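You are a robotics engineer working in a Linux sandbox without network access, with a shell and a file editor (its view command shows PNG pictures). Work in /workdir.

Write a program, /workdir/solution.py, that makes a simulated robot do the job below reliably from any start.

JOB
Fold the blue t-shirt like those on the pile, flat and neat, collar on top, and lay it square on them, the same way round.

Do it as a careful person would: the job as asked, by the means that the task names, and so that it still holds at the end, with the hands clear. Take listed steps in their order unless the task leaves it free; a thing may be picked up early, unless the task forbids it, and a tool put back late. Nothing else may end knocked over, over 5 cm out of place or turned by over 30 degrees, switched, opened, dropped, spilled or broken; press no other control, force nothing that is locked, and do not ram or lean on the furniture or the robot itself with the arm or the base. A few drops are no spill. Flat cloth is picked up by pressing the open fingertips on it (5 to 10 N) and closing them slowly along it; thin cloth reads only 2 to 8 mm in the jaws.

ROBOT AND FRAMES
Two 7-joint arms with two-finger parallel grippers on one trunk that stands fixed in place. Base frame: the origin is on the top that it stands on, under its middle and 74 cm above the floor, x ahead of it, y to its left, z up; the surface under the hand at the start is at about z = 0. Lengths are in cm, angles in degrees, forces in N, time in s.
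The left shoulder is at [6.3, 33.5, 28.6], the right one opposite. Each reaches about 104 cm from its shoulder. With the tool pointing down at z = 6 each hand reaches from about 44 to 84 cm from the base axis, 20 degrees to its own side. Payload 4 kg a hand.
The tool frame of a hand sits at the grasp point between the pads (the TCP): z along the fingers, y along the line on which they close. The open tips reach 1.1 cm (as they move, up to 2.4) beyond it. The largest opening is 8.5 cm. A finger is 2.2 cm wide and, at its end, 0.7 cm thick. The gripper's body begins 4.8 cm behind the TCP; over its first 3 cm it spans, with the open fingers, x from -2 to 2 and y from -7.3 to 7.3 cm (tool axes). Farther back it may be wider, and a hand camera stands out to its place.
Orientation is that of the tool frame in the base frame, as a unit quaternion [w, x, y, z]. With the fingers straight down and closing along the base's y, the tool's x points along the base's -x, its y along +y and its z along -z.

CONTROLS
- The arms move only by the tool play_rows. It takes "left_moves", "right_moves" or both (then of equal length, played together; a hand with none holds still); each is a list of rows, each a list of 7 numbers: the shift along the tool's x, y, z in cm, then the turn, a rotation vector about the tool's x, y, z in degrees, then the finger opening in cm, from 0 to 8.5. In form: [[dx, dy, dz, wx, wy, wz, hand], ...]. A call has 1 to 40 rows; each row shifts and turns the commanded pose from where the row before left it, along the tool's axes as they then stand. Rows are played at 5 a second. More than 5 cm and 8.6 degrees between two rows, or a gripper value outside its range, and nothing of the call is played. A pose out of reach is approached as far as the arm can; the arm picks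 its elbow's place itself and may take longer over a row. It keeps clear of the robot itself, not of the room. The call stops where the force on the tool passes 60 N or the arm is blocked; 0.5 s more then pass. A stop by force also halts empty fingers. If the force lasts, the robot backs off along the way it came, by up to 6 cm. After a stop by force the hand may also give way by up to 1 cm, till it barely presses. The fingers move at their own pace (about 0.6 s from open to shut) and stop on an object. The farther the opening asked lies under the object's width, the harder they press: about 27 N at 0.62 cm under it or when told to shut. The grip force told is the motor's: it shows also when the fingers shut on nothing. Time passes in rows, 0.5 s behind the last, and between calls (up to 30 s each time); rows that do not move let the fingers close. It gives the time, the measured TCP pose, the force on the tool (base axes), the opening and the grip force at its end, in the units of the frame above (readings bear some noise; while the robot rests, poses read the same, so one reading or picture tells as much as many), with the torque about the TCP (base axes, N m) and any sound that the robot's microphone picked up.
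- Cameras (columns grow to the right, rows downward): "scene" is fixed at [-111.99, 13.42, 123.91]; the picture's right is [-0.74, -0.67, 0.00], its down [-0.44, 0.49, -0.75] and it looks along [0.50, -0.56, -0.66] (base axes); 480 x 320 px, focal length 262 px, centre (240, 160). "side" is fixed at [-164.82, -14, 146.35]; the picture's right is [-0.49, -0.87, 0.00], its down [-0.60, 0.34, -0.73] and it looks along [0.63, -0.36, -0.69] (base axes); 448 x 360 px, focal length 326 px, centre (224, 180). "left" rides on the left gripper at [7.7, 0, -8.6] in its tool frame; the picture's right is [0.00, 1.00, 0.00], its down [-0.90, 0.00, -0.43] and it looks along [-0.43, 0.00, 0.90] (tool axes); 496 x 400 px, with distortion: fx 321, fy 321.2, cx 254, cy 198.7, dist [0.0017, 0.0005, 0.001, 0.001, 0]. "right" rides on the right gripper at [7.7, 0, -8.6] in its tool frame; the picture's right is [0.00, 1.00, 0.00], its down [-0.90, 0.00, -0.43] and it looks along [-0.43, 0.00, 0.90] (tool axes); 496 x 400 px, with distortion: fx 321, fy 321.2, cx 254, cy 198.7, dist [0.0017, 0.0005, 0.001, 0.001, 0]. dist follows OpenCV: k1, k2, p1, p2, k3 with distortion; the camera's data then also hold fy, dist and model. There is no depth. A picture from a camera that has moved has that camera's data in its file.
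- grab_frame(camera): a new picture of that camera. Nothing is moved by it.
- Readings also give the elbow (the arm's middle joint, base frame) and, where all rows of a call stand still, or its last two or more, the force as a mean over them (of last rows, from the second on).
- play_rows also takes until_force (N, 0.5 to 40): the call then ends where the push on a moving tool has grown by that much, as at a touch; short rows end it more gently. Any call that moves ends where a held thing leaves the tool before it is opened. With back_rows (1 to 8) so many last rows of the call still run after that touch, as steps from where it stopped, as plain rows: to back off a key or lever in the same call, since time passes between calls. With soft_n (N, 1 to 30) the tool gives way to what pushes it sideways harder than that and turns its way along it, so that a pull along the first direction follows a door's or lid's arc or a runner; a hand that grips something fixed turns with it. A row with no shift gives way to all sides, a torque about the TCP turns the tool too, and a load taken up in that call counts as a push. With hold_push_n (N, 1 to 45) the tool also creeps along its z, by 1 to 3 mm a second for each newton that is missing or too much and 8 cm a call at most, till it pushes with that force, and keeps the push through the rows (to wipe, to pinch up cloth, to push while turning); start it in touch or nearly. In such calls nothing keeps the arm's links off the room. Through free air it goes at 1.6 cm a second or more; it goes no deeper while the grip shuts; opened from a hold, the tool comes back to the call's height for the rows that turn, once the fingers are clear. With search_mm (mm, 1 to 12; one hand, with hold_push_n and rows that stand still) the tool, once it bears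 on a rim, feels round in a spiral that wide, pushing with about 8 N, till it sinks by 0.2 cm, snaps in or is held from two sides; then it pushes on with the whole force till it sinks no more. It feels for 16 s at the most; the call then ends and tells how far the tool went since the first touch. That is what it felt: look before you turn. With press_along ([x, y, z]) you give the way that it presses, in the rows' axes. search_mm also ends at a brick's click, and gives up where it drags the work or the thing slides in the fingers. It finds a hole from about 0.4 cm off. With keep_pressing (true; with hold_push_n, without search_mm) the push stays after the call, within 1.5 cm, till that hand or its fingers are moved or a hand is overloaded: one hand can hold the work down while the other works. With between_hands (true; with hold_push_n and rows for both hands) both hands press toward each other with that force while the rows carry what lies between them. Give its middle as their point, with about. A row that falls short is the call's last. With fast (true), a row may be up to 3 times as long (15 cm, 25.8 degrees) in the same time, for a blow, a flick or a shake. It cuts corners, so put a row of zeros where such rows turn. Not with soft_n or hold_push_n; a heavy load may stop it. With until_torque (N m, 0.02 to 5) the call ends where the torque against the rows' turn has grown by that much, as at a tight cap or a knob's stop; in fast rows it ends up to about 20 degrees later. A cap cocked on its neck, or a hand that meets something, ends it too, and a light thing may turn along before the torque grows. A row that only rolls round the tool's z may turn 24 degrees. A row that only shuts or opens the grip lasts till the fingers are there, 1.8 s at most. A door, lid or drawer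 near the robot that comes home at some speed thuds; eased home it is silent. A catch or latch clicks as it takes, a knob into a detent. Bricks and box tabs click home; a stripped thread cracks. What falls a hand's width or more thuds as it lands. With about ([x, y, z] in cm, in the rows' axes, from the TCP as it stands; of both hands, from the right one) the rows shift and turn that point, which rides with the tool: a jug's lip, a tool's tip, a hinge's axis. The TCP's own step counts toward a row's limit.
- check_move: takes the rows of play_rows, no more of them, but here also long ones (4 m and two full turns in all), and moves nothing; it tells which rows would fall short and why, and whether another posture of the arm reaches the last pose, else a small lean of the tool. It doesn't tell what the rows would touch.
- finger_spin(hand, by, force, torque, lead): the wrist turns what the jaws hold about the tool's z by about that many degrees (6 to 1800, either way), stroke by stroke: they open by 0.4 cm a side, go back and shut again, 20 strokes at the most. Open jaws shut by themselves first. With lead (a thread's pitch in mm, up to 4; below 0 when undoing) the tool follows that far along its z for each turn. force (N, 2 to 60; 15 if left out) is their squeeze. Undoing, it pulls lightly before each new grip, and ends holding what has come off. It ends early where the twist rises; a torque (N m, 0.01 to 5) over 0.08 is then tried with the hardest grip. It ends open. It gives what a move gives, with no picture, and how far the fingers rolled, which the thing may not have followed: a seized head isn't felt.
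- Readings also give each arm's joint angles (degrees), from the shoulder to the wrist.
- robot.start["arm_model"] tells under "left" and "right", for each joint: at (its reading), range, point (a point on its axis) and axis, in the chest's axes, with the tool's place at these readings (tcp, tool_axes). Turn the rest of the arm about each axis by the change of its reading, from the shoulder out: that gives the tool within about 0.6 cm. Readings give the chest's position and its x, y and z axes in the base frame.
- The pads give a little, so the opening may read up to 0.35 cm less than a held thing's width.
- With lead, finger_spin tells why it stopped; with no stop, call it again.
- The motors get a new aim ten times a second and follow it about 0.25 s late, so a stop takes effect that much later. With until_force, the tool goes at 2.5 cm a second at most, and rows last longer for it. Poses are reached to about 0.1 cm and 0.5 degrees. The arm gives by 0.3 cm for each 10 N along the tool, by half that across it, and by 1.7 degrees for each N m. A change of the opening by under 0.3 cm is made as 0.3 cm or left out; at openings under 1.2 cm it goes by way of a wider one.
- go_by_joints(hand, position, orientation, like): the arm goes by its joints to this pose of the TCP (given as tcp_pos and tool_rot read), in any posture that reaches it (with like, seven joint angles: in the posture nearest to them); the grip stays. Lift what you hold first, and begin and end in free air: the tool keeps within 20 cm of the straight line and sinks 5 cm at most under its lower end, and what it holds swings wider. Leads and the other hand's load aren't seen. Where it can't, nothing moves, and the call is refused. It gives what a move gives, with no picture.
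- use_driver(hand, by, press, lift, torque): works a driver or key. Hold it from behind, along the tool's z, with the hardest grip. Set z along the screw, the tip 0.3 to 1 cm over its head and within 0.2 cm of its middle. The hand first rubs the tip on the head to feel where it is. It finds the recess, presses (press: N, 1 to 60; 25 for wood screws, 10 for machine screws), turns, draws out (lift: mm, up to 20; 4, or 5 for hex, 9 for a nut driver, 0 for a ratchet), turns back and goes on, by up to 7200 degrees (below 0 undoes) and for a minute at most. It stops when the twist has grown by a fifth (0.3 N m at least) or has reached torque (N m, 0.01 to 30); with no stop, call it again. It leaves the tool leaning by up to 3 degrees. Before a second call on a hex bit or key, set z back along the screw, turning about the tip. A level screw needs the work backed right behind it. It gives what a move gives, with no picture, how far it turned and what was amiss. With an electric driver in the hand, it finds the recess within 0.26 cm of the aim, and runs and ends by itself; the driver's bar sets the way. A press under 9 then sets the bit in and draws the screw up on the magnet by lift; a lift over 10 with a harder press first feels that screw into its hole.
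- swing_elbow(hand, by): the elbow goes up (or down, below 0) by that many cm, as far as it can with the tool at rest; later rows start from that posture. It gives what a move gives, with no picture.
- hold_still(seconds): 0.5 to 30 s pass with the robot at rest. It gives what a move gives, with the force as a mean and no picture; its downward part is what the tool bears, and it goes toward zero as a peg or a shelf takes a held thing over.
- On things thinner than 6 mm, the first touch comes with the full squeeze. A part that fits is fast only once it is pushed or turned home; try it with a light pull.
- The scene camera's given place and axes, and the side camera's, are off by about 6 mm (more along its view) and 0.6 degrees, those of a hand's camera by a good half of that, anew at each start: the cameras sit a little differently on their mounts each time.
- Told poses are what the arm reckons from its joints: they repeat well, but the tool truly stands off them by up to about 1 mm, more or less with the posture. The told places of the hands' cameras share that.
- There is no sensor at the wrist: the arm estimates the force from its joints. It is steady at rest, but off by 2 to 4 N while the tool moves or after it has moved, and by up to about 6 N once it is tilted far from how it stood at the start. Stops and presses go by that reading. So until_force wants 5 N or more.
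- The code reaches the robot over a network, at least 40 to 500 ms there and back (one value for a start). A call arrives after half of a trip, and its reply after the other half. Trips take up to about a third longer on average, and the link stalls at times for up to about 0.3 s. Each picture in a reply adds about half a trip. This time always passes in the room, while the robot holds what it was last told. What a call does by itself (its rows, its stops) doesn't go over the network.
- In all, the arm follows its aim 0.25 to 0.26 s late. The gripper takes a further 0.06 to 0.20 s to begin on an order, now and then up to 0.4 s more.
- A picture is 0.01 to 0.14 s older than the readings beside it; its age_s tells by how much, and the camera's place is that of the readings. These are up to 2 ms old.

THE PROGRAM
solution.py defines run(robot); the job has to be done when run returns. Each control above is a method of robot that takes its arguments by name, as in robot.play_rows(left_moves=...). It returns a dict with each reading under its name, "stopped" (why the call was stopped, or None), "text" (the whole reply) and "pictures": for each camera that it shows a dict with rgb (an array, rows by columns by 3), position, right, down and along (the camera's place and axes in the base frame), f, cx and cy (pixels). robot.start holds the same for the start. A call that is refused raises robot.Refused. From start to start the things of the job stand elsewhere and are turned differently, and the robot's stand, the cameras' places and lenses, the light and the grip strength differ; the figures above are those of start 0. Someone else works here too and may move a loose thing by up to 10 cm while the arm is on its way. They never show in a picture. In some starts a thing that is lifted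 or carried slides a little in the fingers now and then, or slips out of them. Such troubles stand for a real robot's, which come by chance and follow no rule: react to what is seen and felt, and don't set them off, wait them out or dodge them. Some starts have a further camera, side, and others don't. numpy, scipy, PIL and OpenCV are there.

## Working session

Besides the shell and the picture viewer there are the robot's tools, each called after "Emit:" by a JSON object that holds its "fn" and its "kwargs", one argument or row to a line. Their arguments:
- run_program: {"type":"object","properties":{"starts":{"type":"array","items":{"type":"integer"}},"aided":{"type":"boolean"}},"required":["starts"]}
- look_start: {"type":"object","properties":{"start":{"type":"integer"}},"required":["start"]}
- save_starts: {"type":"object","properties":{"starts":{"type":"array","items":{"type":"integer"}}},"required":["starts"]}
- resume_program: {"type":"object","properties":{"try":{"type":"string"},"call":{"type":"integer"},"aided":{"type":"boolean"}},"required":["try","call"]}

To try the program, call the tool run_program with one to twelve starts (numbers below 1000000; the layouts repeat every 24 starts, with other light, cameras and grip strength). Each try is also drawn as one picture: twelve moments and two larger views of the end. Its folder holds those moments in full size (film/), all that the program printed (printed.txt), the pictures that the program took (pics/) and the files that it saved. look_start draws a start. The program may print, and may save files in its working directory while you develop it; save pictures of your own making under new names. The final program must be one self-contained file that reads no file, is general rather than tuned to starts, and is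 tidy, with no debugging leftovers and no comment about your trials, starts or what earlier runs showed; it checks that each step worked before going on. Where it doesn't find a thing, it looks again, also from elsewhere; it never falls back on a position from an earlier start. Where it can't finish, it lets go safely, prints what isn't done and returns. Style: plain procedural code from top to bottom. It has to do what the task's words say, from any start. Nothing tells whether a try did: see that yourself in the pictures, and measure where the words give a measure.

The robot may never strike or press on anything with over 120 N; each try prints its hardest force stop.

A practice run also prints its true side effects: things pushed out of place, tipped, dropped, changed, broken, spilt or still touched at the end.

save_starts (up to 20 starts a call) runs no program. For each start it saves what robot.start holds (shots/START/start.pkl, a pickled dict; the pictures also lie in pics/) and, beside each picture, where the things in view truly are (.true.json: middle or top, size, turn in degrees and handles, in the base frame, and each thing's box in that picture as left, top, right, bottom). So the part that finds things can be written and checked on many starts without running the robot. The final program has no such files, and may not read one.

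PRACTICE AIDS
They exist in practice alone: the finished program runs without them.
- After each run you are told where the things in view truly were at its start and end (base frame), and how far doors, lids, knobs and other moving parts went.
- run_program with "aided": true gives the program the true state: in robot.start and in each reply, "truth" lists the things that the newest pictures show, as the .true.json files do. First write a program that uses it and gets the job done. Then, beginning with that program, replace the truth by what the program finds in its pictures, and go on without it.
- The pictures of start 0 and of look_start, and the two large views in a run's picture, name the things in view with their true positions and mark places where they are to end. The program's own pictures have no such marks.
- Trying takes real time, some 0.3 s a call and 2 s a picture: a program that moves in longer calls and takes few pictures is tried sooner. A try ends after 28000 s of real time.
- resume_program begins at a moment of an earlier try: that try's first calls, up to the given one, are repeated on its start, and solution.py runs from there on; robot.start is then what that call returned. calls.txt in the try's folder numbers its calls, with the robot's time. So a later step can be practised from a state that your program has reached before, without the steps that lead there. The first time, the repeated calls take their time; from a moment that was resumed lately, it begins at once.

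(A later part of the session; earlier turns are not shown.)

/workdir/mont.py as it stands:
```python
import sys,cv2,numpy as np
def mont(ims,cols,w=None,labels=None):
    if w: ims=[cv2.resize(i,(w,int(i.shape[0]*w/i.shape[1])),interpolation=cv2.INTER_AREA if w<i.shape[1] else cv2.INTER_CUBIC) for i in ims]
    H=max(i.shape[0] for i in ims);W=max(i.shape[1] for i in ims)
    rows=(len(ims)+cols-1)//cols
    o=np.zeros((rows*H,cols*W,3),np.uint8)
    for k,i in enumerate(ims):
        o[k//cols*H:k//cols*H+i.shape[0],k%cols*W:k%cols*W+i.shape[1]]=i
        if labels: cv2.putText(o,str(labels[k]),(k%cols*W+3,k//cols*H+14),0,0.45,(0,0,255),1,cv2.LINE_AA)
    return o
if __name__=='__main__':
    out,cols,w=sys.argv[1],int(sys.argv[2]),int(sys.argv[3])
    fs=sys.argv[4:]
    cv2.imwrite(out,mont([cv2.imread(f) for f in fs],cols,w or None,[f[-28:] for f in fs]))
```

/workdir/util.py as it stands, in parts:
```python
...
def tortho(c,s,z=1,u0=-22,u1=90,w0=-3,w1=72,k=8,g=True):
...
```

View /workdir/v/a.png

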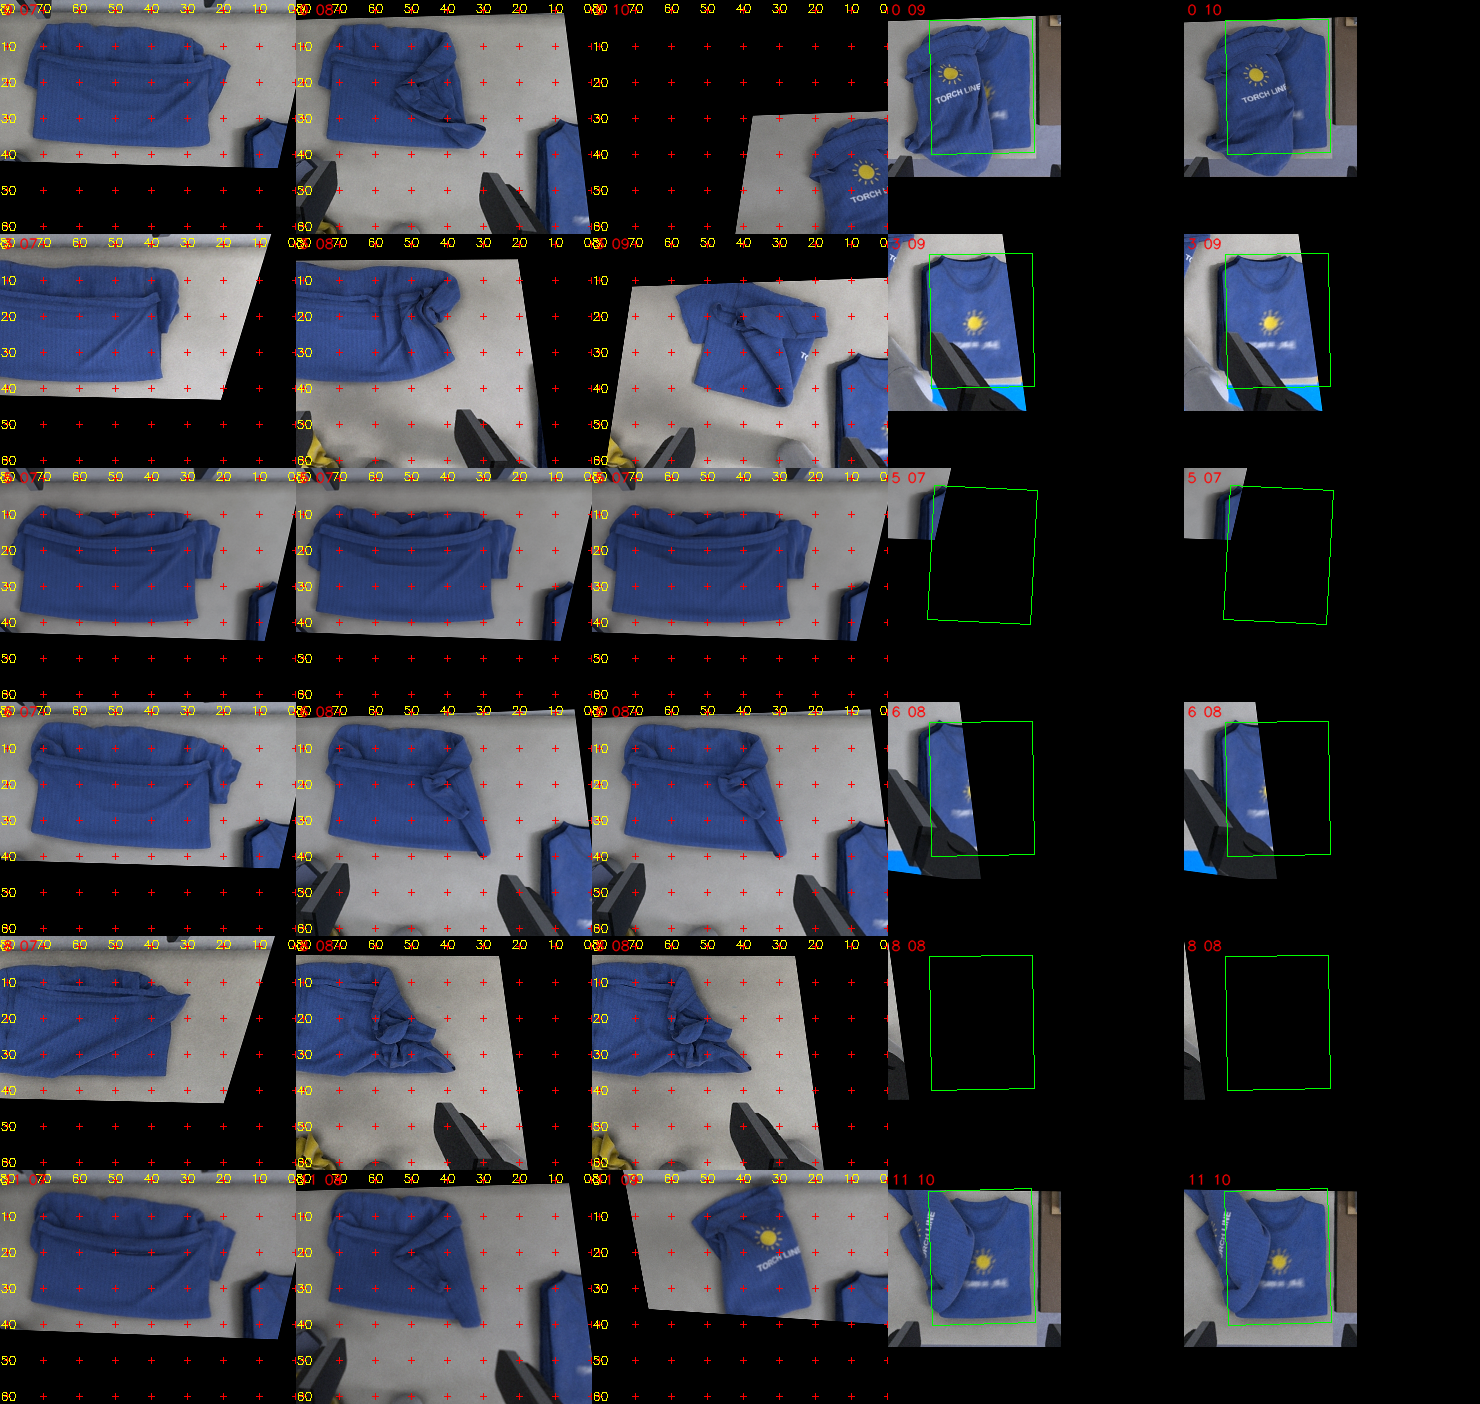

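View /workdir/v/b.png

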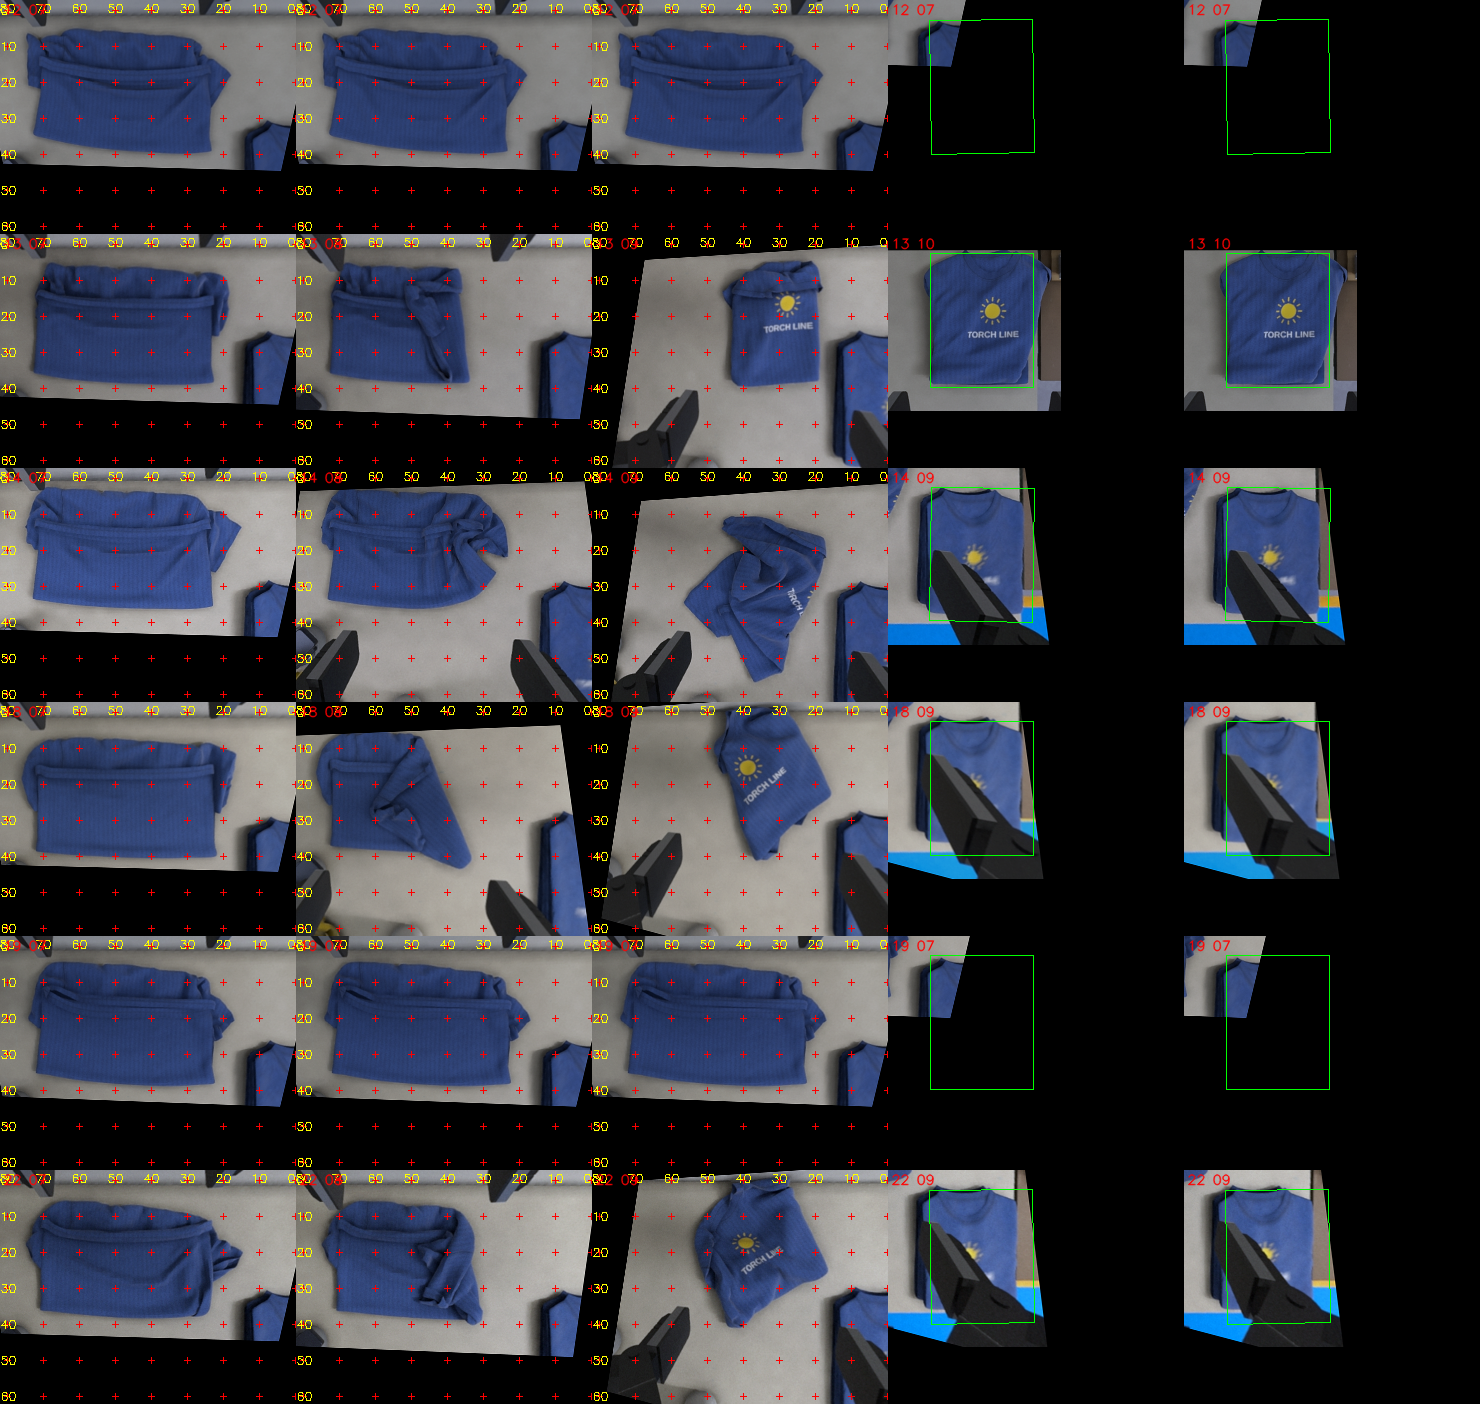

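```bash
cd /workdir && for s in 0 13 6 11 18 22; do echo == $s; grep -E '^   \*|own' runs/024_start$s/log.txt | tail -n +5 | cut -c1-170; done; sed -n '/centre/,/cam 8/p' runs/024_start13/log.txt | cut -c1-190
```

```text
== 0
   * centre 48.0
   own [[23.9, 11.6, 71.0], [70.7, 10.2, 68.2], [74.2, 11.9, 17.3], [20.3, 8.9, 17.3]] neck [47.5, 9.7, 6.6] open 0.1 top 72.4
   * shirt ('F', [54.4, 3.3], 13.9) 33.61 22.59 26.15
   * flap [[-29.0, 19.9], [-23.6, 31.7]]
   * shirt ('F', [54.4, 3.3], 13.9)
   * side [14.49, 15.75] 20.12 35.24
   * offset 10.25
   own [[21.1, 57.1, 27.6], [23.0, 76.3, 1.3], [18.0, 38.4, 6.8], [20.3, 52.9, 32.1]] neck [13.6, 40.6, 42.6] open 0.12 top 54.2
   own [[20.5, 56.0, 27.9], [23.5, 73.8, 0.6], [20.2, 34.3, 6.9], [21.2, 52.7, 32.2]] neck [13.7, 39.8, 42.4] open 0.13 top 54.2
   * end 10.25
   * end 0
   own [[2.0, 57.0, 4.6], [16.1, 70.5, -12.2], [15.2, 33.1, 2.2], [3.6, 51.0, 4.4]] neck [9.1, 40.7, 6.7] open 0.26 top 9.1
== 13
   * centre 48.0
   own [[24.1, 11.2, 71.1], [71.7, 9.6, 68.0], [75.2, 7.6, 16.7], [20.1, 9.1, 17.3]] neck [46.7, 10.1, 6.7] open 0.1 top 72.2
   * shirt ('F', [48.9, 5.4], 2.3) 32.27 23.98 24.78
   * flap [[-26.9, 12.2], [-21.6, 29.3]]
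   * shirt ('F', [48.9, 5.4], 2.3)
   * side [11.69, 13.16] 24.43 32.31
   * shirt ('F', [29.6, -2.2], 4.7)
   * package 39.87 16.12 8.05 [16.14, 9.2, 16.74, 7.52]
   * final grasps 9.25 [[27.0, -23.0, 140.0], [-0.0, 0.0, 140.0]]
   own [[1.6, 20.9, 22.4], [-8.8, 20.6, 16.6], [-9.8, 23.5, 8.9], [3.9, 26.1, 15.4]] neck [-6.8, 19.4, 8.5] open 0.09 top 44.1
   own [[1.6, 21.1, 22.5], [-8.6, 19.7, 16.6], [-9.0, 22.1, 8.9], [1.3, 26.0, 15.8]] neck [-6.7, 19.2, 8.5] open 0.09 top 44.2
   * end 0
   own [[2.3, 37.8, 5.0], [-5.8, 31.0, 5.5], [-7.4, 22.4, 2.6], [4.3, 35.4, 4.0]] neck [-3.5, 22.1, 3.3] open 0.32 top 8.0
== 6
   * centre 48.0
   own [[24.1, 11.1, 71.2], [71.0, 9.9, 68.3], [74.3, 10.6, 18.0], [19.2, 8.3, 17.9]] neck [46.6, 10.5, 6.6] open 0.1 top 72.8
   * shirt ('F', [52.5, 2.7], 14.7) 33.62 20.7 30.2
   * flap [[-28.6, 18.1], [-23.6, 32.7]]
   * shirt ('F', [52.5, 2.7], 14.7)
   * side [15.42, 14.74] 17.73 36.53
== 11
   * centre 48.0
   own [[24.8, 11.7, 71.2], [70.3, 10.3, 68.3], [72.2, 9.1, 17.3], [21.5, 8.0, 17.6]] neck [46.4, 10.5, 6.5] open 0.1 top 72.5
   * shirt ('F', [53.8, 3.4], 14.3) 33.3 21.11 28.03
   * flap [[-29.5, 19.7], [-23.5, 32.2]]
   * shirt ('F', [53.8, 3.4], 14.3)
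   * side [14.41, 13.61] 16.09 35.59
   * shirt ('F', [42.2, 0.0], 28.7)
   * package 35.01 18.7 7.39 [15.28, 8.26, 19.09, None]
   * final grasps 7.91 [[26.0, -8.0, 163.0], [-0.0, 0.0, 163.0]]
   own [[15.7, 27.8, 18.0], [20.3, 18.3, 1.0], [31.7, 17.4, 0.4], [17.7, 29.1, 12.0]] neck [17.3, 26.0, 2.0] open 0.13 top 37.3
   own [[15.5, 27.7, 17.8], [20.3, 18.3, 1.0], [31.7, 17.4, 0.4], [17.9, 29.6, 11.9]] neck [17.3, 26.0, 1.9] open 0.13 top 37.2
   * end 0
   own [[12.4, 36.9, 5.2], [19.9, 19.0, 0.9], [31.3, 17.2, 0.4], [18.2, 37.8, 2.9]] neck [17.8, 26.8, 1.0] open 0.21 top 9.5
== 18
   * centre 48.0
   own [[23.8, 11.1, 70.8], [71.5, 10.6, 67.2], [74.0, 9.5, 17.0], [21.4, 9.1, 17.0]] neck [46.9, 12.0, 6.7] open 0.09 top 72.5
   * shirt ('F', [59.6, 7.2], 23.5) 33.12 22.72 25.88
   * flap [[-33.8, 19.9], [-28.8, 31.7]]
   * shirt ('F', [59.6, 7.2], 23.5)
   * side [11.49, 11.12] 9.9 34.72
   * shirt ('F', [50.5, 0.6], 39.6)
   * package 38.22 11.95 16.85 [None, 17.3, 12.46, 14.64]
   * final grasps 201.39 [[27.0, -3.0, 175.0], [36.0, -3.0, 355.0]]
== 22
   * centre 48.0
   own [[24.0, 11.0, 71.2], [71.3, 10.2, 68.4], [71.8, 11.5, 17.5], [21.4, 4.8, 18.8]] neck [45.0, 9.7, 7.4] open 0.11 top 72.3
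   * shirt ('F', [56.3, 5.9], 16.9) 31.59 22.9 24.18
   * flap [[-27.0, 15.6], [-30.8, 29.4]]
   * shirt ('F', [56.3, 5.9], 16.9)
   * side [18.9, 16.28] 16.27 32.82
   * shirt ('F', [48.9, 1.0], 30.6)
   * package 35.37 13.93 16.97 [12.25, 18.25, 14.28, 16.27]
   * final grasps 93.54 [[26.0, -7.0, 166.0], [35.0, -9.0, 346.0]]
   * centre 48.0
   plan left [0, 0, 0, 0, 0, 0, 0, 0, 7, 57, 78] worst [71.6, 13.4, 71.2] [60.  0. 93.]
[230s t=36.1] play  l:[71.2, 13.2, 71.1] [60, 0, 92] Fz-2.2 o0.36 r:[27.4, 13.5, 70.9] [60, 0, 170] Fz3.8 o0.4
      J [61, -15, -24, 69, 56, 106, 28] dE8 c67 [32, 6, -5, 53, 33, 70, -42] dE1 c0 lerr1 w13 rerr1 w51
[244s t=37.4] wait  l:[71.1, 13.2, 71.0] [59, 0, 92] Fz-2.0 o0.36 r:[27.4, 13.5, 70.9] [60, 0, 170] Fz4.0 o0.4
      J [61, -15, -24, 69, 56, 106, 28] dE8 c66 [32, 6, -5, 53, 34, 70, -43] dE1 c0
   own [[24.1, 11.2, 71.1], [71.7, 9.6, 68.0], [75.2, 7.6, 16.7], [20.1, 9.1, 17.3]] neck [46.7, 10.1, 6.7] open 0.1 top 72.2
   plan left [39, 13, 5, 1, 0, 0, 0, 0, 0, 0, 0, 0, 0, 0, 0] worst [71.3, 12.2, 66.7] [45.  0. 93.]
[373s t=45.4] play  l:[69.0, 15.1, 3.8] [-15, 15, 93] Fz3.0 o0.36 r:[25.5, 15.7, 3.9] [0, 0, 170] Fz2.3 o0.36
      J [46, 39, 6, 116, -4, 46, 50] dE1 c0 [17, 49, 1, 84, 0, 47, -27] dE0 c0 lerr1 w13 rerr0 w36
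[410s t=48.6] play  l:[69.1, 11.2, 13.8] [-15, 15, 93] Fz0.2 o3.04 r:[25.5, 11.7, 14.0] [0, 0, 170] Fz1.2 o2.96
      J [43, 27, 9, 111, 0, 63, 53] dE2 c0 [19, 45, 1, 70, 0, 65, -28] dE0 c0 lerr1 w15 rerr0 w34
[413s t=51.7] play  l:[54.1, 20.5, 45.7] [-2, -12, 45] Fz-0.2 o8.47 r:[-7.2, 36.1, 44.0] [20, -9, 155] Fz2.1 o8.51
      J [41, 13, -2, 66, -10, 94, 91] dE1 c0 [-16, 33, 8, 42, -3, 84, -4] dE1 c0 rerr0 w40 lerr0 w16
   cam 7
   * shirt ('F', [48.9, 5.4], 2.3) 32.27 23.98 24.78
   * flap [[-26.9, 12.2], [-21.6, 29.3]]
[419s t=55.5] play  l:[22.0, 15.9, 11.3] [1, -18, 92] Fz0.8 o4.05 r:[26.0, 34.1, 11.4] [0, 0, 227] Fz0.2 o4.08
      J [40, 66, 6, 34, -20, 70, 55] dE0 c3 [-4, 27, -11, 113, 7, 40, 35] dE3 c0 lerr2 w13 rerr1 w51
[462s t=58.4] play  l:[24.0, 16.3, 3.0] [1, -19, 92] Fz4.6 o0.51 r:[27.9, 33.6, 2.8] [1, 0, 228] Fz8.1 o0.55
      J [40, 66, 5, 49, -22, 54, 60] dE1 c1 [2, 37, -7, 119, 11, 24, 30] dE3 c0 lerr1 w13 rerr1 w45
[487s t=59.6] wait  l:[24.0, 16.3, 3.0] [1, -19, 92] Fz4.7 o0.47 r:[27.9, 33.6, 2.8] [1, 0, 228] Fz7.5 o0.51
      J [40, 66, 5, 49, -22, 54, 60] dE0 c2 [2, 37, -7, 119, 11, 24, 30] dE3 c0
[622s t=64.5] play  l:[45.6, 17.3, 4.2] [15, -12, 124] Fz7.2 o0.44 r:[39.2, 34.3, 3.8] [0, 0, 260] Fz5.7 o0.47
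      J [57, 40, 14, 111, -29, 11, 37] dE4 c0 [13, 32, -12, 130, 20, 20, 37] dE4 c0 lerr1 w15 rerr1 w45
[663s t=67.1] play  l:[49.8, 17.5, 13.6] [15, -11, 124] Fz0.0 o3.04 r:[43.1, 34.8, 13.6] [0, 0, 260] Fz-0.2 o2.96
      J [68, 27, 28, 115, -24, 25, 32] dE6 c0 [10, 17, -23, 126, 10, 39, 40] dE4 c0 lerr1 w21 rerr2 w44
[667s t=71.1] play  l:[54.1, 19.8, 45.4] [-5, -16, 45] Fz0.2 o8.47 r:[-7.2, 36.4, 44.3] [22, -4, 170] Fz2.6 o8.51
      J [51, 13, 20, 68, -20, 96, 100] dE2 c0 [-18, 33, 10, 41, -11, 85, 14] dE1 c0 rerr9 w55 lerr1 w18
   cam 8
```

```bash
cd /workdir && sed -n '/cam 8/,$p' runs/024_start13/log.txt | grep -v '^      J' | cut -c1-150; for s in 6 12 19 5; do echo == $s; grep -B7 -A1 'stopped in' runs/024_start$s/log.txt | head -9 | cut -c1-260; done; python3 - <<'E'
from util import *
import glob
ims=[]
for i,(a) in ((7,(15,80,-3,45)),(8,(15,80,-3,45)),(9,(0,65,-3,45)),(10,(-32,33,18,66))):
    cam=pickle.load(open(f'runs/024_start13/cam{i:02d}.pkl','rb'))[0];ims.append(tortho(cam,13,1 if i<10 else 5.5,*a,9))
cv2.imwrite('v/a.png',mont(ims,2,None,['']*4))
E
grep -n "def lay_face_up" -A32 job_022.py | grep -n "level\|carry"
```

```text
   cam 8
   * shirt ('F', [48.9, 5.4], 2.3)
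   * side [11.69, 13.16] 24.43 32.31
[674s t=76.4] play  l:[39.3, 15.5, 11.4] [0, 0, 232] Fz0.5 o4.05 r:[37.1, 33.7, 11.3] [0, 0, 232] Fz-0.1 o4.05
[728s t=79.8] play  l:[40.6, 15.7, 3.5] [1, -1, 232] Fz14.9 o0.72 r:[38.7, 33.6, 3.2] [1, 0, 232] Fz19.0 o0.65
[764s t=81.0] wait  l:[40.6, 15.7, 3.5] [1, -1, 232] Fz14.9 o0.72 r:[38.7, 33.6, 3.2] [1, 0, 232] Fz19.0 o0.65
[961s t=92.2] play  l:[41.8, 15.6, 2.7] [29, -31, 223] Fz6.9 o0.47 r:[42.1, 34.3, 3.1] [20, -23, 223] Fz15.8 o0.65
[989s t=95.5] play  l:[45.9, 15.6, 12.2] [28, -30, 223] Fz-1.1 o2.96 r:[46.1, 34.4, 12.9] [20, -22, 223] Fz3.3 o3.04
[990s t=97.9] posture  l:[45.9, 15.6, 12.2] [28, -30, 223] Fz0.1 o3.0 r:[46.1, 34.4, 12.9] [20, -22, 223] Fz3.3 o3.04
   wanted left [  43.   30.    3.  130.   15.  -21. -100.]
[993s t=101.3] play  l:[45.0, 28.4, 44.2] [21, 0, 225] Fz-0.7 o8.51 r:[-7.3, 36.5, 44.2] [21, -7, 163] Fz2.8 o8.51
   cam 9
   * shirt ('F', [29.6, -2.2], 4.7)
   * package 39.87 16.12 8.05 [16.14, 9.2, 16.74, 7.52]
   * final grasps 9.25 [[27.0, -23.0, 140.0], [-0.0, 0.0, 140.0]]
[997s t=104.7] play  l:[40.5, 35.2, 10.9] [27, -23, 140] Fz0.8 o6.04 r:[22.2, 33.4, 11.3] [0, 0, 140] Fz2.0 o6.04
[1001s t=107.6] posture  l:[40.5, 35.2, 10.9] [27, -23, 140] Fz-0.2 o6.04 r:[22.1, 33.4, 11.3] [0, 0, 140] Fz1.3 o6.04
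   wanted left [  70.   38.   -2.  107.   80.   19. -105.]
[1041s t=111.7] play  l:[40.5, 32.3, 3.3] [28, -24, 139] Fz10.0 o1.08 r:[22.4, 30.7, 3.2] [0, 0, 139] Fz18.8 o1.04
[1061s t=112.9] wait  l:[40.5, 32.3, 3.3] [28, -24, 140] Fz10.5 o1.08 r:[22.4, 30.7, 3.2] [0, 0, 139] Fz18.2 o1.01
[1096s t=116.1] play  l:[41.8, 20.1, 18.2] [27, -22, 140] Fz-0.9 o1.08 r:[23.4, 18.6, 18.5] [-1, 0, 140] Fz-1.9 o0.97
[1132s t=120.4] posture  l:[41.7, 20.0, 18.1] [27, -22, 140] Fz0.0 o1.08 r:[23.4, 18.6, 18.6] [0, 0, 140] Fz-1.3 o0.91
   wanted left [ 63.  25.  15. 113.   2.   8. -13.]
[1178s t=125.0] play  l:[10.3, 21.7, 42.4] [36, -43, 138] Fz-0.6 o1.08 r:[-8.5, 23.6, 43.1] [37, 21, 131] Fz1.0 o0.87
   own [[1.6, 20.9, 22.4], [-8.8, 20.6, 16.6], [-9.8, 23.5, 8.9], [3.9, 26.1, 15.4]] neck [-6.8, 19.4, 8.5] open 0.09 top 44.1
   own [[1.6, 21.1, 22.5], [-8.6, 19.7, 16.6], [-9.0, 22.1, 8.9], [1.3, 26.0, 15.8]] neck [-6.7, 19.2, 8.5] open 0.09 top 44.2
[1253s t=131.1] play  l:[10.5, 54.1, 7.3] [17, -50, 147] Fz4.1 o1.01 r:[-8.5, 55.6, 7.7] [9, 9, 134] Fz5.4 o0.87
[1273s t=134.3] play  l:[12.8, 53.1, 16.6] [17, -50, 147] Fz-0.4 o4.01 r:[-8.5, 56.4, 17.4] [8, 9, 134] Fz2.5 o3.95
[1275s t=136.9] play  l:[50.1, 20.1, 38.2] [0, -1, 132] Fz0.6 o8.51 r:[0.2, 51.9, 45.1] [14, 14, 225] Fz1.8 o8.51
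   cam 10
   * end 0
   own [[2.3, 37.8, 5.0], [-5.8, 31.0, 5.5], [-7.4, 22.4, 2.6], [4.3, 35.4, 4.0]] neck [-3.5, 22.1, 3.3] open 0.32 top 8.0
== 6
   cam 2
[5s t=3.6] play  l:[35.4, -11.4, 41.5] [-12, -11, 15] Fz-1.6 o8.51 r:[53.8, -53.8, 43.8] [-4, -14, 75] Fz-0.8 o8.51
      J [46, 32, -1, 46, -16, 102, 114] dE1 c0 [-5, 31, 24, 44, 2, 105, -78] dE3 c0 rerr19 w45
   cam 3
   R [51.2, 64.5, 28.6] pole [78.8, 45.4] L [97.9, 17.8, 28.6]
[7s t=5.4] play  l:[45.7, 28.3, 41.5] [-12, -11, 15] Fz-1.7 o8.51 r:[-0.3, 50.4, 14.4] [0, 0, 75] Fz0.0 o0.0
      J [46, 32, -1, 46, -16, 102, 114] dE1 c0 [-19, 39, 18, 83, -13, 60, -65] dE4 c0 rerr1 w52
[12s t=9.8] play stopped in row 19 (right hand): the force on the tool changed by as much as was asked; the commanded pose now lies on the row's line, as far along as the tool got l:[45.7, 28.3, 41.5] [-12, -11, 15] Fz-1.8 o8.51 r:[-0.2, 50.4, 6.3] [0, 0, 75] 
      J [46, 32, -1, 46, -16, 102, 114] dE1 c0 [-20, 46, 16, 87, -16, 49, -63] dE4 c0 rerr4 w52
== 12
   cam 2
[8s t=4.2] play  l:[34.7, -12.1, 41.5] [-12, -11, 15] Fz0.5 o8.52 r:[52.5, -54.0, 43.9] [0, -15, 90] Fz-2.0 o8.52
      J [47, 31, -2, 46, -16, 101, 113] dE1 c0 [-7, 25, 16, 53, 8, 97, -67] dE2 c0 rerr26 w45
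   cam 3
   R [51.6, 63.5, 28.6] pole [79.2, 44.4] L [98.3, 16.8, 28.6]
[11s t=6.8] play  l:[46.1, 28.4, 41.4] [-12, -11, 15] Fz-0.3 o8.52 r:[-0.1, 49.1, 14.5] [0, 0, 90] Fz-0.8 o0.0
      J [47, 32, -2, 46, -16, 101, 113] dE1 c0 [-23, 39, 12, 82, -8, 60, -54] dE3 c0 rerr1 w54
[17s t=11.3] play stopped in row 19 (right hand): the force on the tool changed by as much as was asked; the commanded pose now lies on the row's line, as far along as the tool got l:[46.1, 28.4, 41.5] [-12, -11, 15] Fz-0.2 o8.52 r:[-0.0, 49.3, 6.4] [0, 0, 90]
      J [47, 32, -2, 46, -16, 101, 113] dE1 c0 [-24, 46, 10, 86, -10, 49, -52] dE3 c0 rerr4 w53
== 19
   cam 2
[8s t=4.8] play  l:[34.9, -12.0, 41.4] [-12, -11, 15] Fz0.6 o8.51 r:[55.1, -50.6, 43.9] [0, -15, 90] Fz-1.0 o8.51
      J [46, 32, -4, 46, -15, 102, 113] dE1 c0 [-5, 28, 14, 48, 8, 100, -71] dE2 c0 rerr1 w49
   cam 3
   R [50.8, 63.7, 28.6] pole [78.6, 44.9] L [97.9, 17.5, 28.6]
[11s t=7.5] play  l:[45.5, 28.4, 41.4] [-12, -11, 15] Fz0.7 o8.51 r:[-0.1, 44.6, 14.5] [0, 0, 90] Fz0.4 o0.0
      J [46, 32, -4, 46, -15, 102, 113] dE1 c0 [-20, 40, 9, 80, -7, 61, -60] dE2 c0 rerr1 w52
[16s t=12.0] play stopped in row 19 (right hand): the force on the tool changed by as much as was asked; the commanded pose now lies on the row's line, as far along as the tool got l:[45.5, 28.4, 41.4] [-12, -11, 15] Fz0.8 o8.51 r:[-0.2, 44.6, 6.2] [0, 0, 90] 
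      J [46, 32, -4, 46, -15, 102, 113] dE1 c0 [-21, 46, 7, 84, -7, 50, -59] dE2 c0 rerr4 w51
== 5
   cam 2
[8s t=5.3] play  l:[34.6, -12.2, 41.4] [-13, -11, 15] Fz-0.4 o8.53 r:[55.1, -55.8, 43.8] [0, -15, 90] Fz1.0 o8.53
      J [48, 32, -1, 45, -17, 102, 113] dE1 c0 [-15, 30, 5, 44, 12, 101, -68] dE0 c0 rerr26 w46
   cam 3
   R [55.4, 63.2, 28.6] pole [83.0, 44.1] L [102.1, 16.5, 28.6]
[11s t=7.5] play  l:[49.9, 28.4, 41.5] [-13, -11, 15] Fz-0.1 o8.53 r:[0.1, 48.8, 14.3] [0, 0, 90] Fz0.6 o0.0
      J [48, 32, -1, 46, -17, 102, 113] dE1 c0 [-30, 43, 0, 73, 0, 64, -60] dE1 c0 rerr0 w54
[16s t=11.8] play stopped in row 18 (right hand): the force on the tool changed by as much as was asked; the commanded pose now lies on the row's line, as far along as the tool got l:[49.9, 28.3, 41.5] [-13, -11, 15] Fz-0.3 o8.53 r:[-0.1, 48.7, 6.2] [0, 0, 90]
      J [48, 32, -1, 45, -17, 102, 113] dE1 c0 [-30, 50, 1, 77, -1, 53, -59] dE0 c0 rerr4 w55
```

View /workdir/v/a.png

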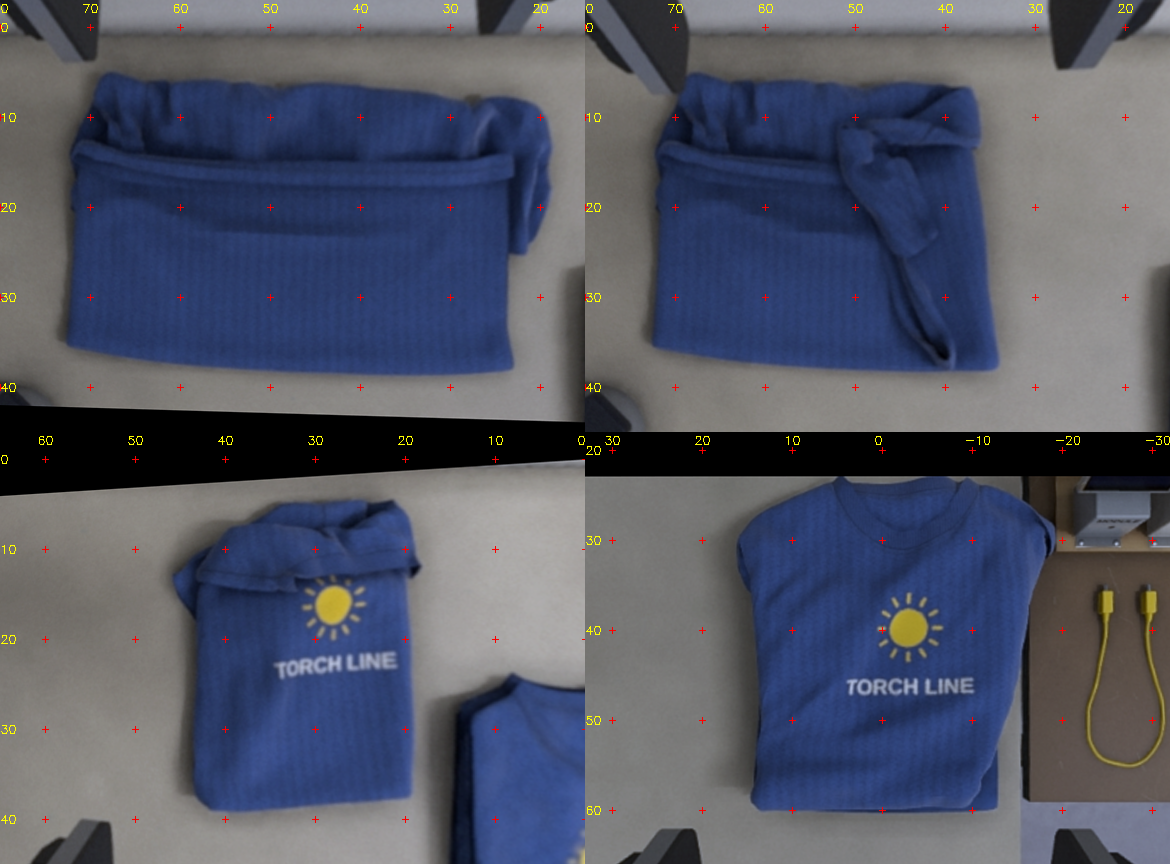

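```bash
cd /workdir
for s in 6 12 19 5 18 22 8; do echo == $s; grep -B5 -A1 -E 'blocked|passed its' runs/024_start$s/log.txt | head -7 | sed 's/stopped in row/ROW/; s/the commanded pose is now the measured one//; s/(the readings.*l:\[/ l:[/' | cut -c1-210; done
```

```text
== 6
   * shirt ('F', [52.5, 2.7], 14.7)
   * side [15.42, 14.74] 17.73 36.53
[815s t=77.1] posture  l:[53.5, 27.9, 45.3] [16, 6, 225] Fz-1.8 o8.51 r:[-7.3, 36.4, 43.9] [23, -10, 156] Fz-1.9 o8.51
      J [60, 20, -16, 58, -157, -103, 65] dE3 c0 [-21, 31, -6, 46, 6, 79, -8] dE2 c0
   wanted left [  63.   19.  -11.   59. -159. -102.   66.]
[819s t=80.3] play ROW 12 (left hand): the arm was blocked (upper arm on something outside);  l:[41.3, 16.7, 22.0] [9, 7, 108] Fz-0.2 o4.03 r:[21.3, 29.6, 21.3] [10, 2, 214] Fz0.3 o4.03
      J [25, 49, -55, 68, -131, -86, 176] dE15 c0 [-13, 21, -22, 102, 9, 48, 21] dE5 c0 lerr61 w5 rerr19 w56
== 12
[538s t=49.2] play  l:[53.8, 20.2, 45.6] [-2, -12, 45] Fz0.2 o8.52 r:[-7.3, 36.2, 44.2] [20, -9, 156] Fz-0.6 o8.52
      J [40, 13, -2, 65, -10, 94, 91] dE1 c0 [-20, 33, -3, 40, 4, 84, -6] dE1 c0 rerr2 w41 lerr1 w15
   cam 7
   * shirt ('F', [55.8, 4.8], 14.8) 32.99 22.23 24.99
   * flap [[-29.0, 19.9], [-22.5, 31.1]]
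[543s t=52.8] play ROW 9 (left hand): the arm was blocked (hand on the other arm);  l:[29.9, 19.8, 12.0] [-8, -12, 73] Fz-3.2 o4.04 r:[24.4, 28.3, 11.9] [-1, 11, 234] Fz-1.5 o4.08
      J [42, 60, 3, 43, -17, 75, 71] dE0 c21 [-20, 35, -29, 102, 8, 46, 45] dE9 c20 lerr12 w12 rerr10 w52
== 19
[449s t=54.3] play  l:[53.8, 20.3, 45.7] [-2, -12, 44] Fz-0.3 o8.51 r:[-7.3, 36.2, 44.2] [20, -9, 155] Fz1.1 o8.49
      J [40, 13, -3, 66, -9, 94, 92] dE1 c0 [-22, 32, -8, 42, 8, 84, -8] dE2 c0 rerr1 w42 lerr1 w16
   cam 7
   * shirt ('F', [51.8, 3.2], 9.7) 33.42 21.72 25.51
   * flap [[-27.1, 19.2], [-20.9, 31.6]]
[454s t=57.9] play ROW 9 (left hand): the arm was blocked (hand on the other arm);  l:[28.7, 20.7, 12.4] [-9, -12, 66] Fz-2.6 o3.96 r:[24.1, 29.9, 12.1] [0, 11, 228] Fz-0.2 o4.0
      J [42, 62, 2, 39, -16, 78, 76] dE0 c19 [-24, 34, -32, 105, 9, 45, 38] dE10 c18 lerr14 w12 rerr11 w54
== 5
      J [38, 69, -9, 30, -18, 73, 76] dE2 c4 [-10, 24, -28, 124, 17, 45, -7] dE7 c0 lerr1 w11 rerr1 w54
[519s t=61.0] play  l:[28.4, 22.3, 2.9] [-10, -25, 68] Fz2.2 o0.41 r:[41.3, 39.4, 2.7] [-8, -4, 203] Fz3.7 o0.0
      J [36, 71, -10, 42, -19, 60, 82] dE3 c2 [1, 36, -20, 129, 27, 28, -21] dE7 c0 lerr1 w10 rerr1 w46
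[531s t=62.2] wait  l:[28.4, 22.3, 2.9] [-10, -25, 68] Fz2.2 o0.41 r:[41.3, 39.5, 2.7] [-8, -4, 203] Fz3.7 o0.0
      J [36, 71, -10, 42, -18, 60, 82] dE3 c2 [1, 36, -20, 129, 27, 28, -21] dE7 c0
[556s t=64.2] play ROW 4 (right hand): the force on the tool passed its limit at 63 N  l:[31.6, 21.7, 4.8] [11, -30, 74] Fz-0.1 o0.41 r:[40.2, 39.6, 2.7] [-3, -8, 216] Fz8.1 o0.0
      J [40, 54, -5, 82, -35, 19, 95] dE2 c0 [9, 34, -14, 132, 37, 25, -21] dE5 c0 lerr14 w9 rerr4 w42
== 18
[1076s t=107.5] play  l:[50.2, 17.6, 29.3] [24, -1, 202] Fz0.5 o6.0 r:[7.6, 14.6, 29.1] [28, -6, 247] Fz1.2 o6.04
      J [24, 20, -47, 97, -139, -64, 73] dE9 c0 [-7, 33, -25, 75, 32, 52, 40] dE6 c0 lerr1 w11 rerr1 w50
[1077s t=110.4] posture  l:[50.2, 17.6, 29.3] [24, -1, 202] Fz-0.2 o6.0 r:[7.6, 14.6, 29.2] [28, -6, 247] Fz1.3 o6.04
      J [55, 14, -4, 98, -155, -56, 87] dE1 c0 [-7, 33, -25, 75, 32, 52, 40] dE6 c0
   wanted left [  59.   14.    0.   98. -156.  -56.   88.]
[1079s t=113.4] play ROW 11 (right hand): the force on the tool passed its limit at 66 N  l:[52.9, 12.7, 14.8] [27, -2, 177] Fz0.9 o6.0 r:[34.9, 3.9, 15.5] [35, -4, 346] Fz2.3 o6.0
      J [54, 22, 1, 121, -132, -27, 89] dE0 c5 [25, 40, -27, 95, 71, 46, 71] dE9 c24 lerr10 w18 rerr9 w33
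== 22
[953s t=112.4] play  l:[51.0, 15.4, 21.0] [24, -5, 183] Fz1.8 o5.99 r:[20.3, 7.9, 20.8] [31, -9, 290] Fz-0.8 o6.05
      J [25, 22, -38, 111, -132, -45, 84] dE8 c0 [28, 34, 5, 87, 30, 37, 65] dE1 c0 lerr1 w11 rerr1 w41
[954s t=114.7] posture  l:[51.0, 15.4, 21.0] [24, -5, 183] Fz-0.6 o5.99 r:[20.3, 7.9, 20.8] [31, -9, 290] Fz-1.1 o6.05
      J [47, 18, -9, 111, -146, -38, 97] dE2 c0 [28, 34, 5, 87, 30, 37, 65] dE1 c0
   wanted left [  50.   17.   -5.  111. -148.  -37.   99.]
[956s t=117.2] play ROW 6 (right hand): the force on the tool passed its limit at 60 N  l:[53.2, 12.3, 11.4] [26, -7, 166] Fz-0.7 o5.99 r:[35.9, 4.1, 12.4] [36, -7, 345] Fz0.8 o6.05
      J [54, 25, 6, 126, -117, -13, 85] dE1 c14 [48, 41, 5, 96, 54, 34, 76] dE1 c34 lerr1 w16 rerr5 w34
== 8
[943s t=109.3] play  l:[49.0, 4.1, 21.0] [41, -22, 41] Fz-2.5 o0.4 r:[38.0, 19.9, 22.4] [15, 10, 211] Fz1.7 o0.44
      J [50, 35, 12, 97, 49, 6, 48] dE3 c1 [15, 8, 3, 118, -11, 38, 27] dE0 c0 lerr8 w28 rerr2 w36
[994s t=114.9] posture  l:[48.9, 4.1, 20.9] [41, -22, 41] Fz-1.6 o0.4 r:[38.0, 19.9, 22.5] [15, 10, 211] Fz1.2 o0.44
      J [60, 36, 26, 97, -37, 5, 130] dE7 c1 [15, 8, 3, 118, -11, 38, 27] dE0 c0
   wanted left [ 60.  37.  27.  97. -43.   5. 136.]
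[1023s t=117.4] play ROW 7 (left hand): the force on the tool passed its limit at 74 N  l:[35.4, 2.5, 19.6] [75, -22, 69] Fz-0.2 o0.4 r:[26.9, 13.3, 24.2] [19, 3, 212] Fz1.6 o0.44
      J [64, 59, 6, 84, -60, -51, 125] dE1 c0 [6, 11, 8, 110, -8, 40, 40] dE1 c0 lerr92 w26 rerr99 w47
```

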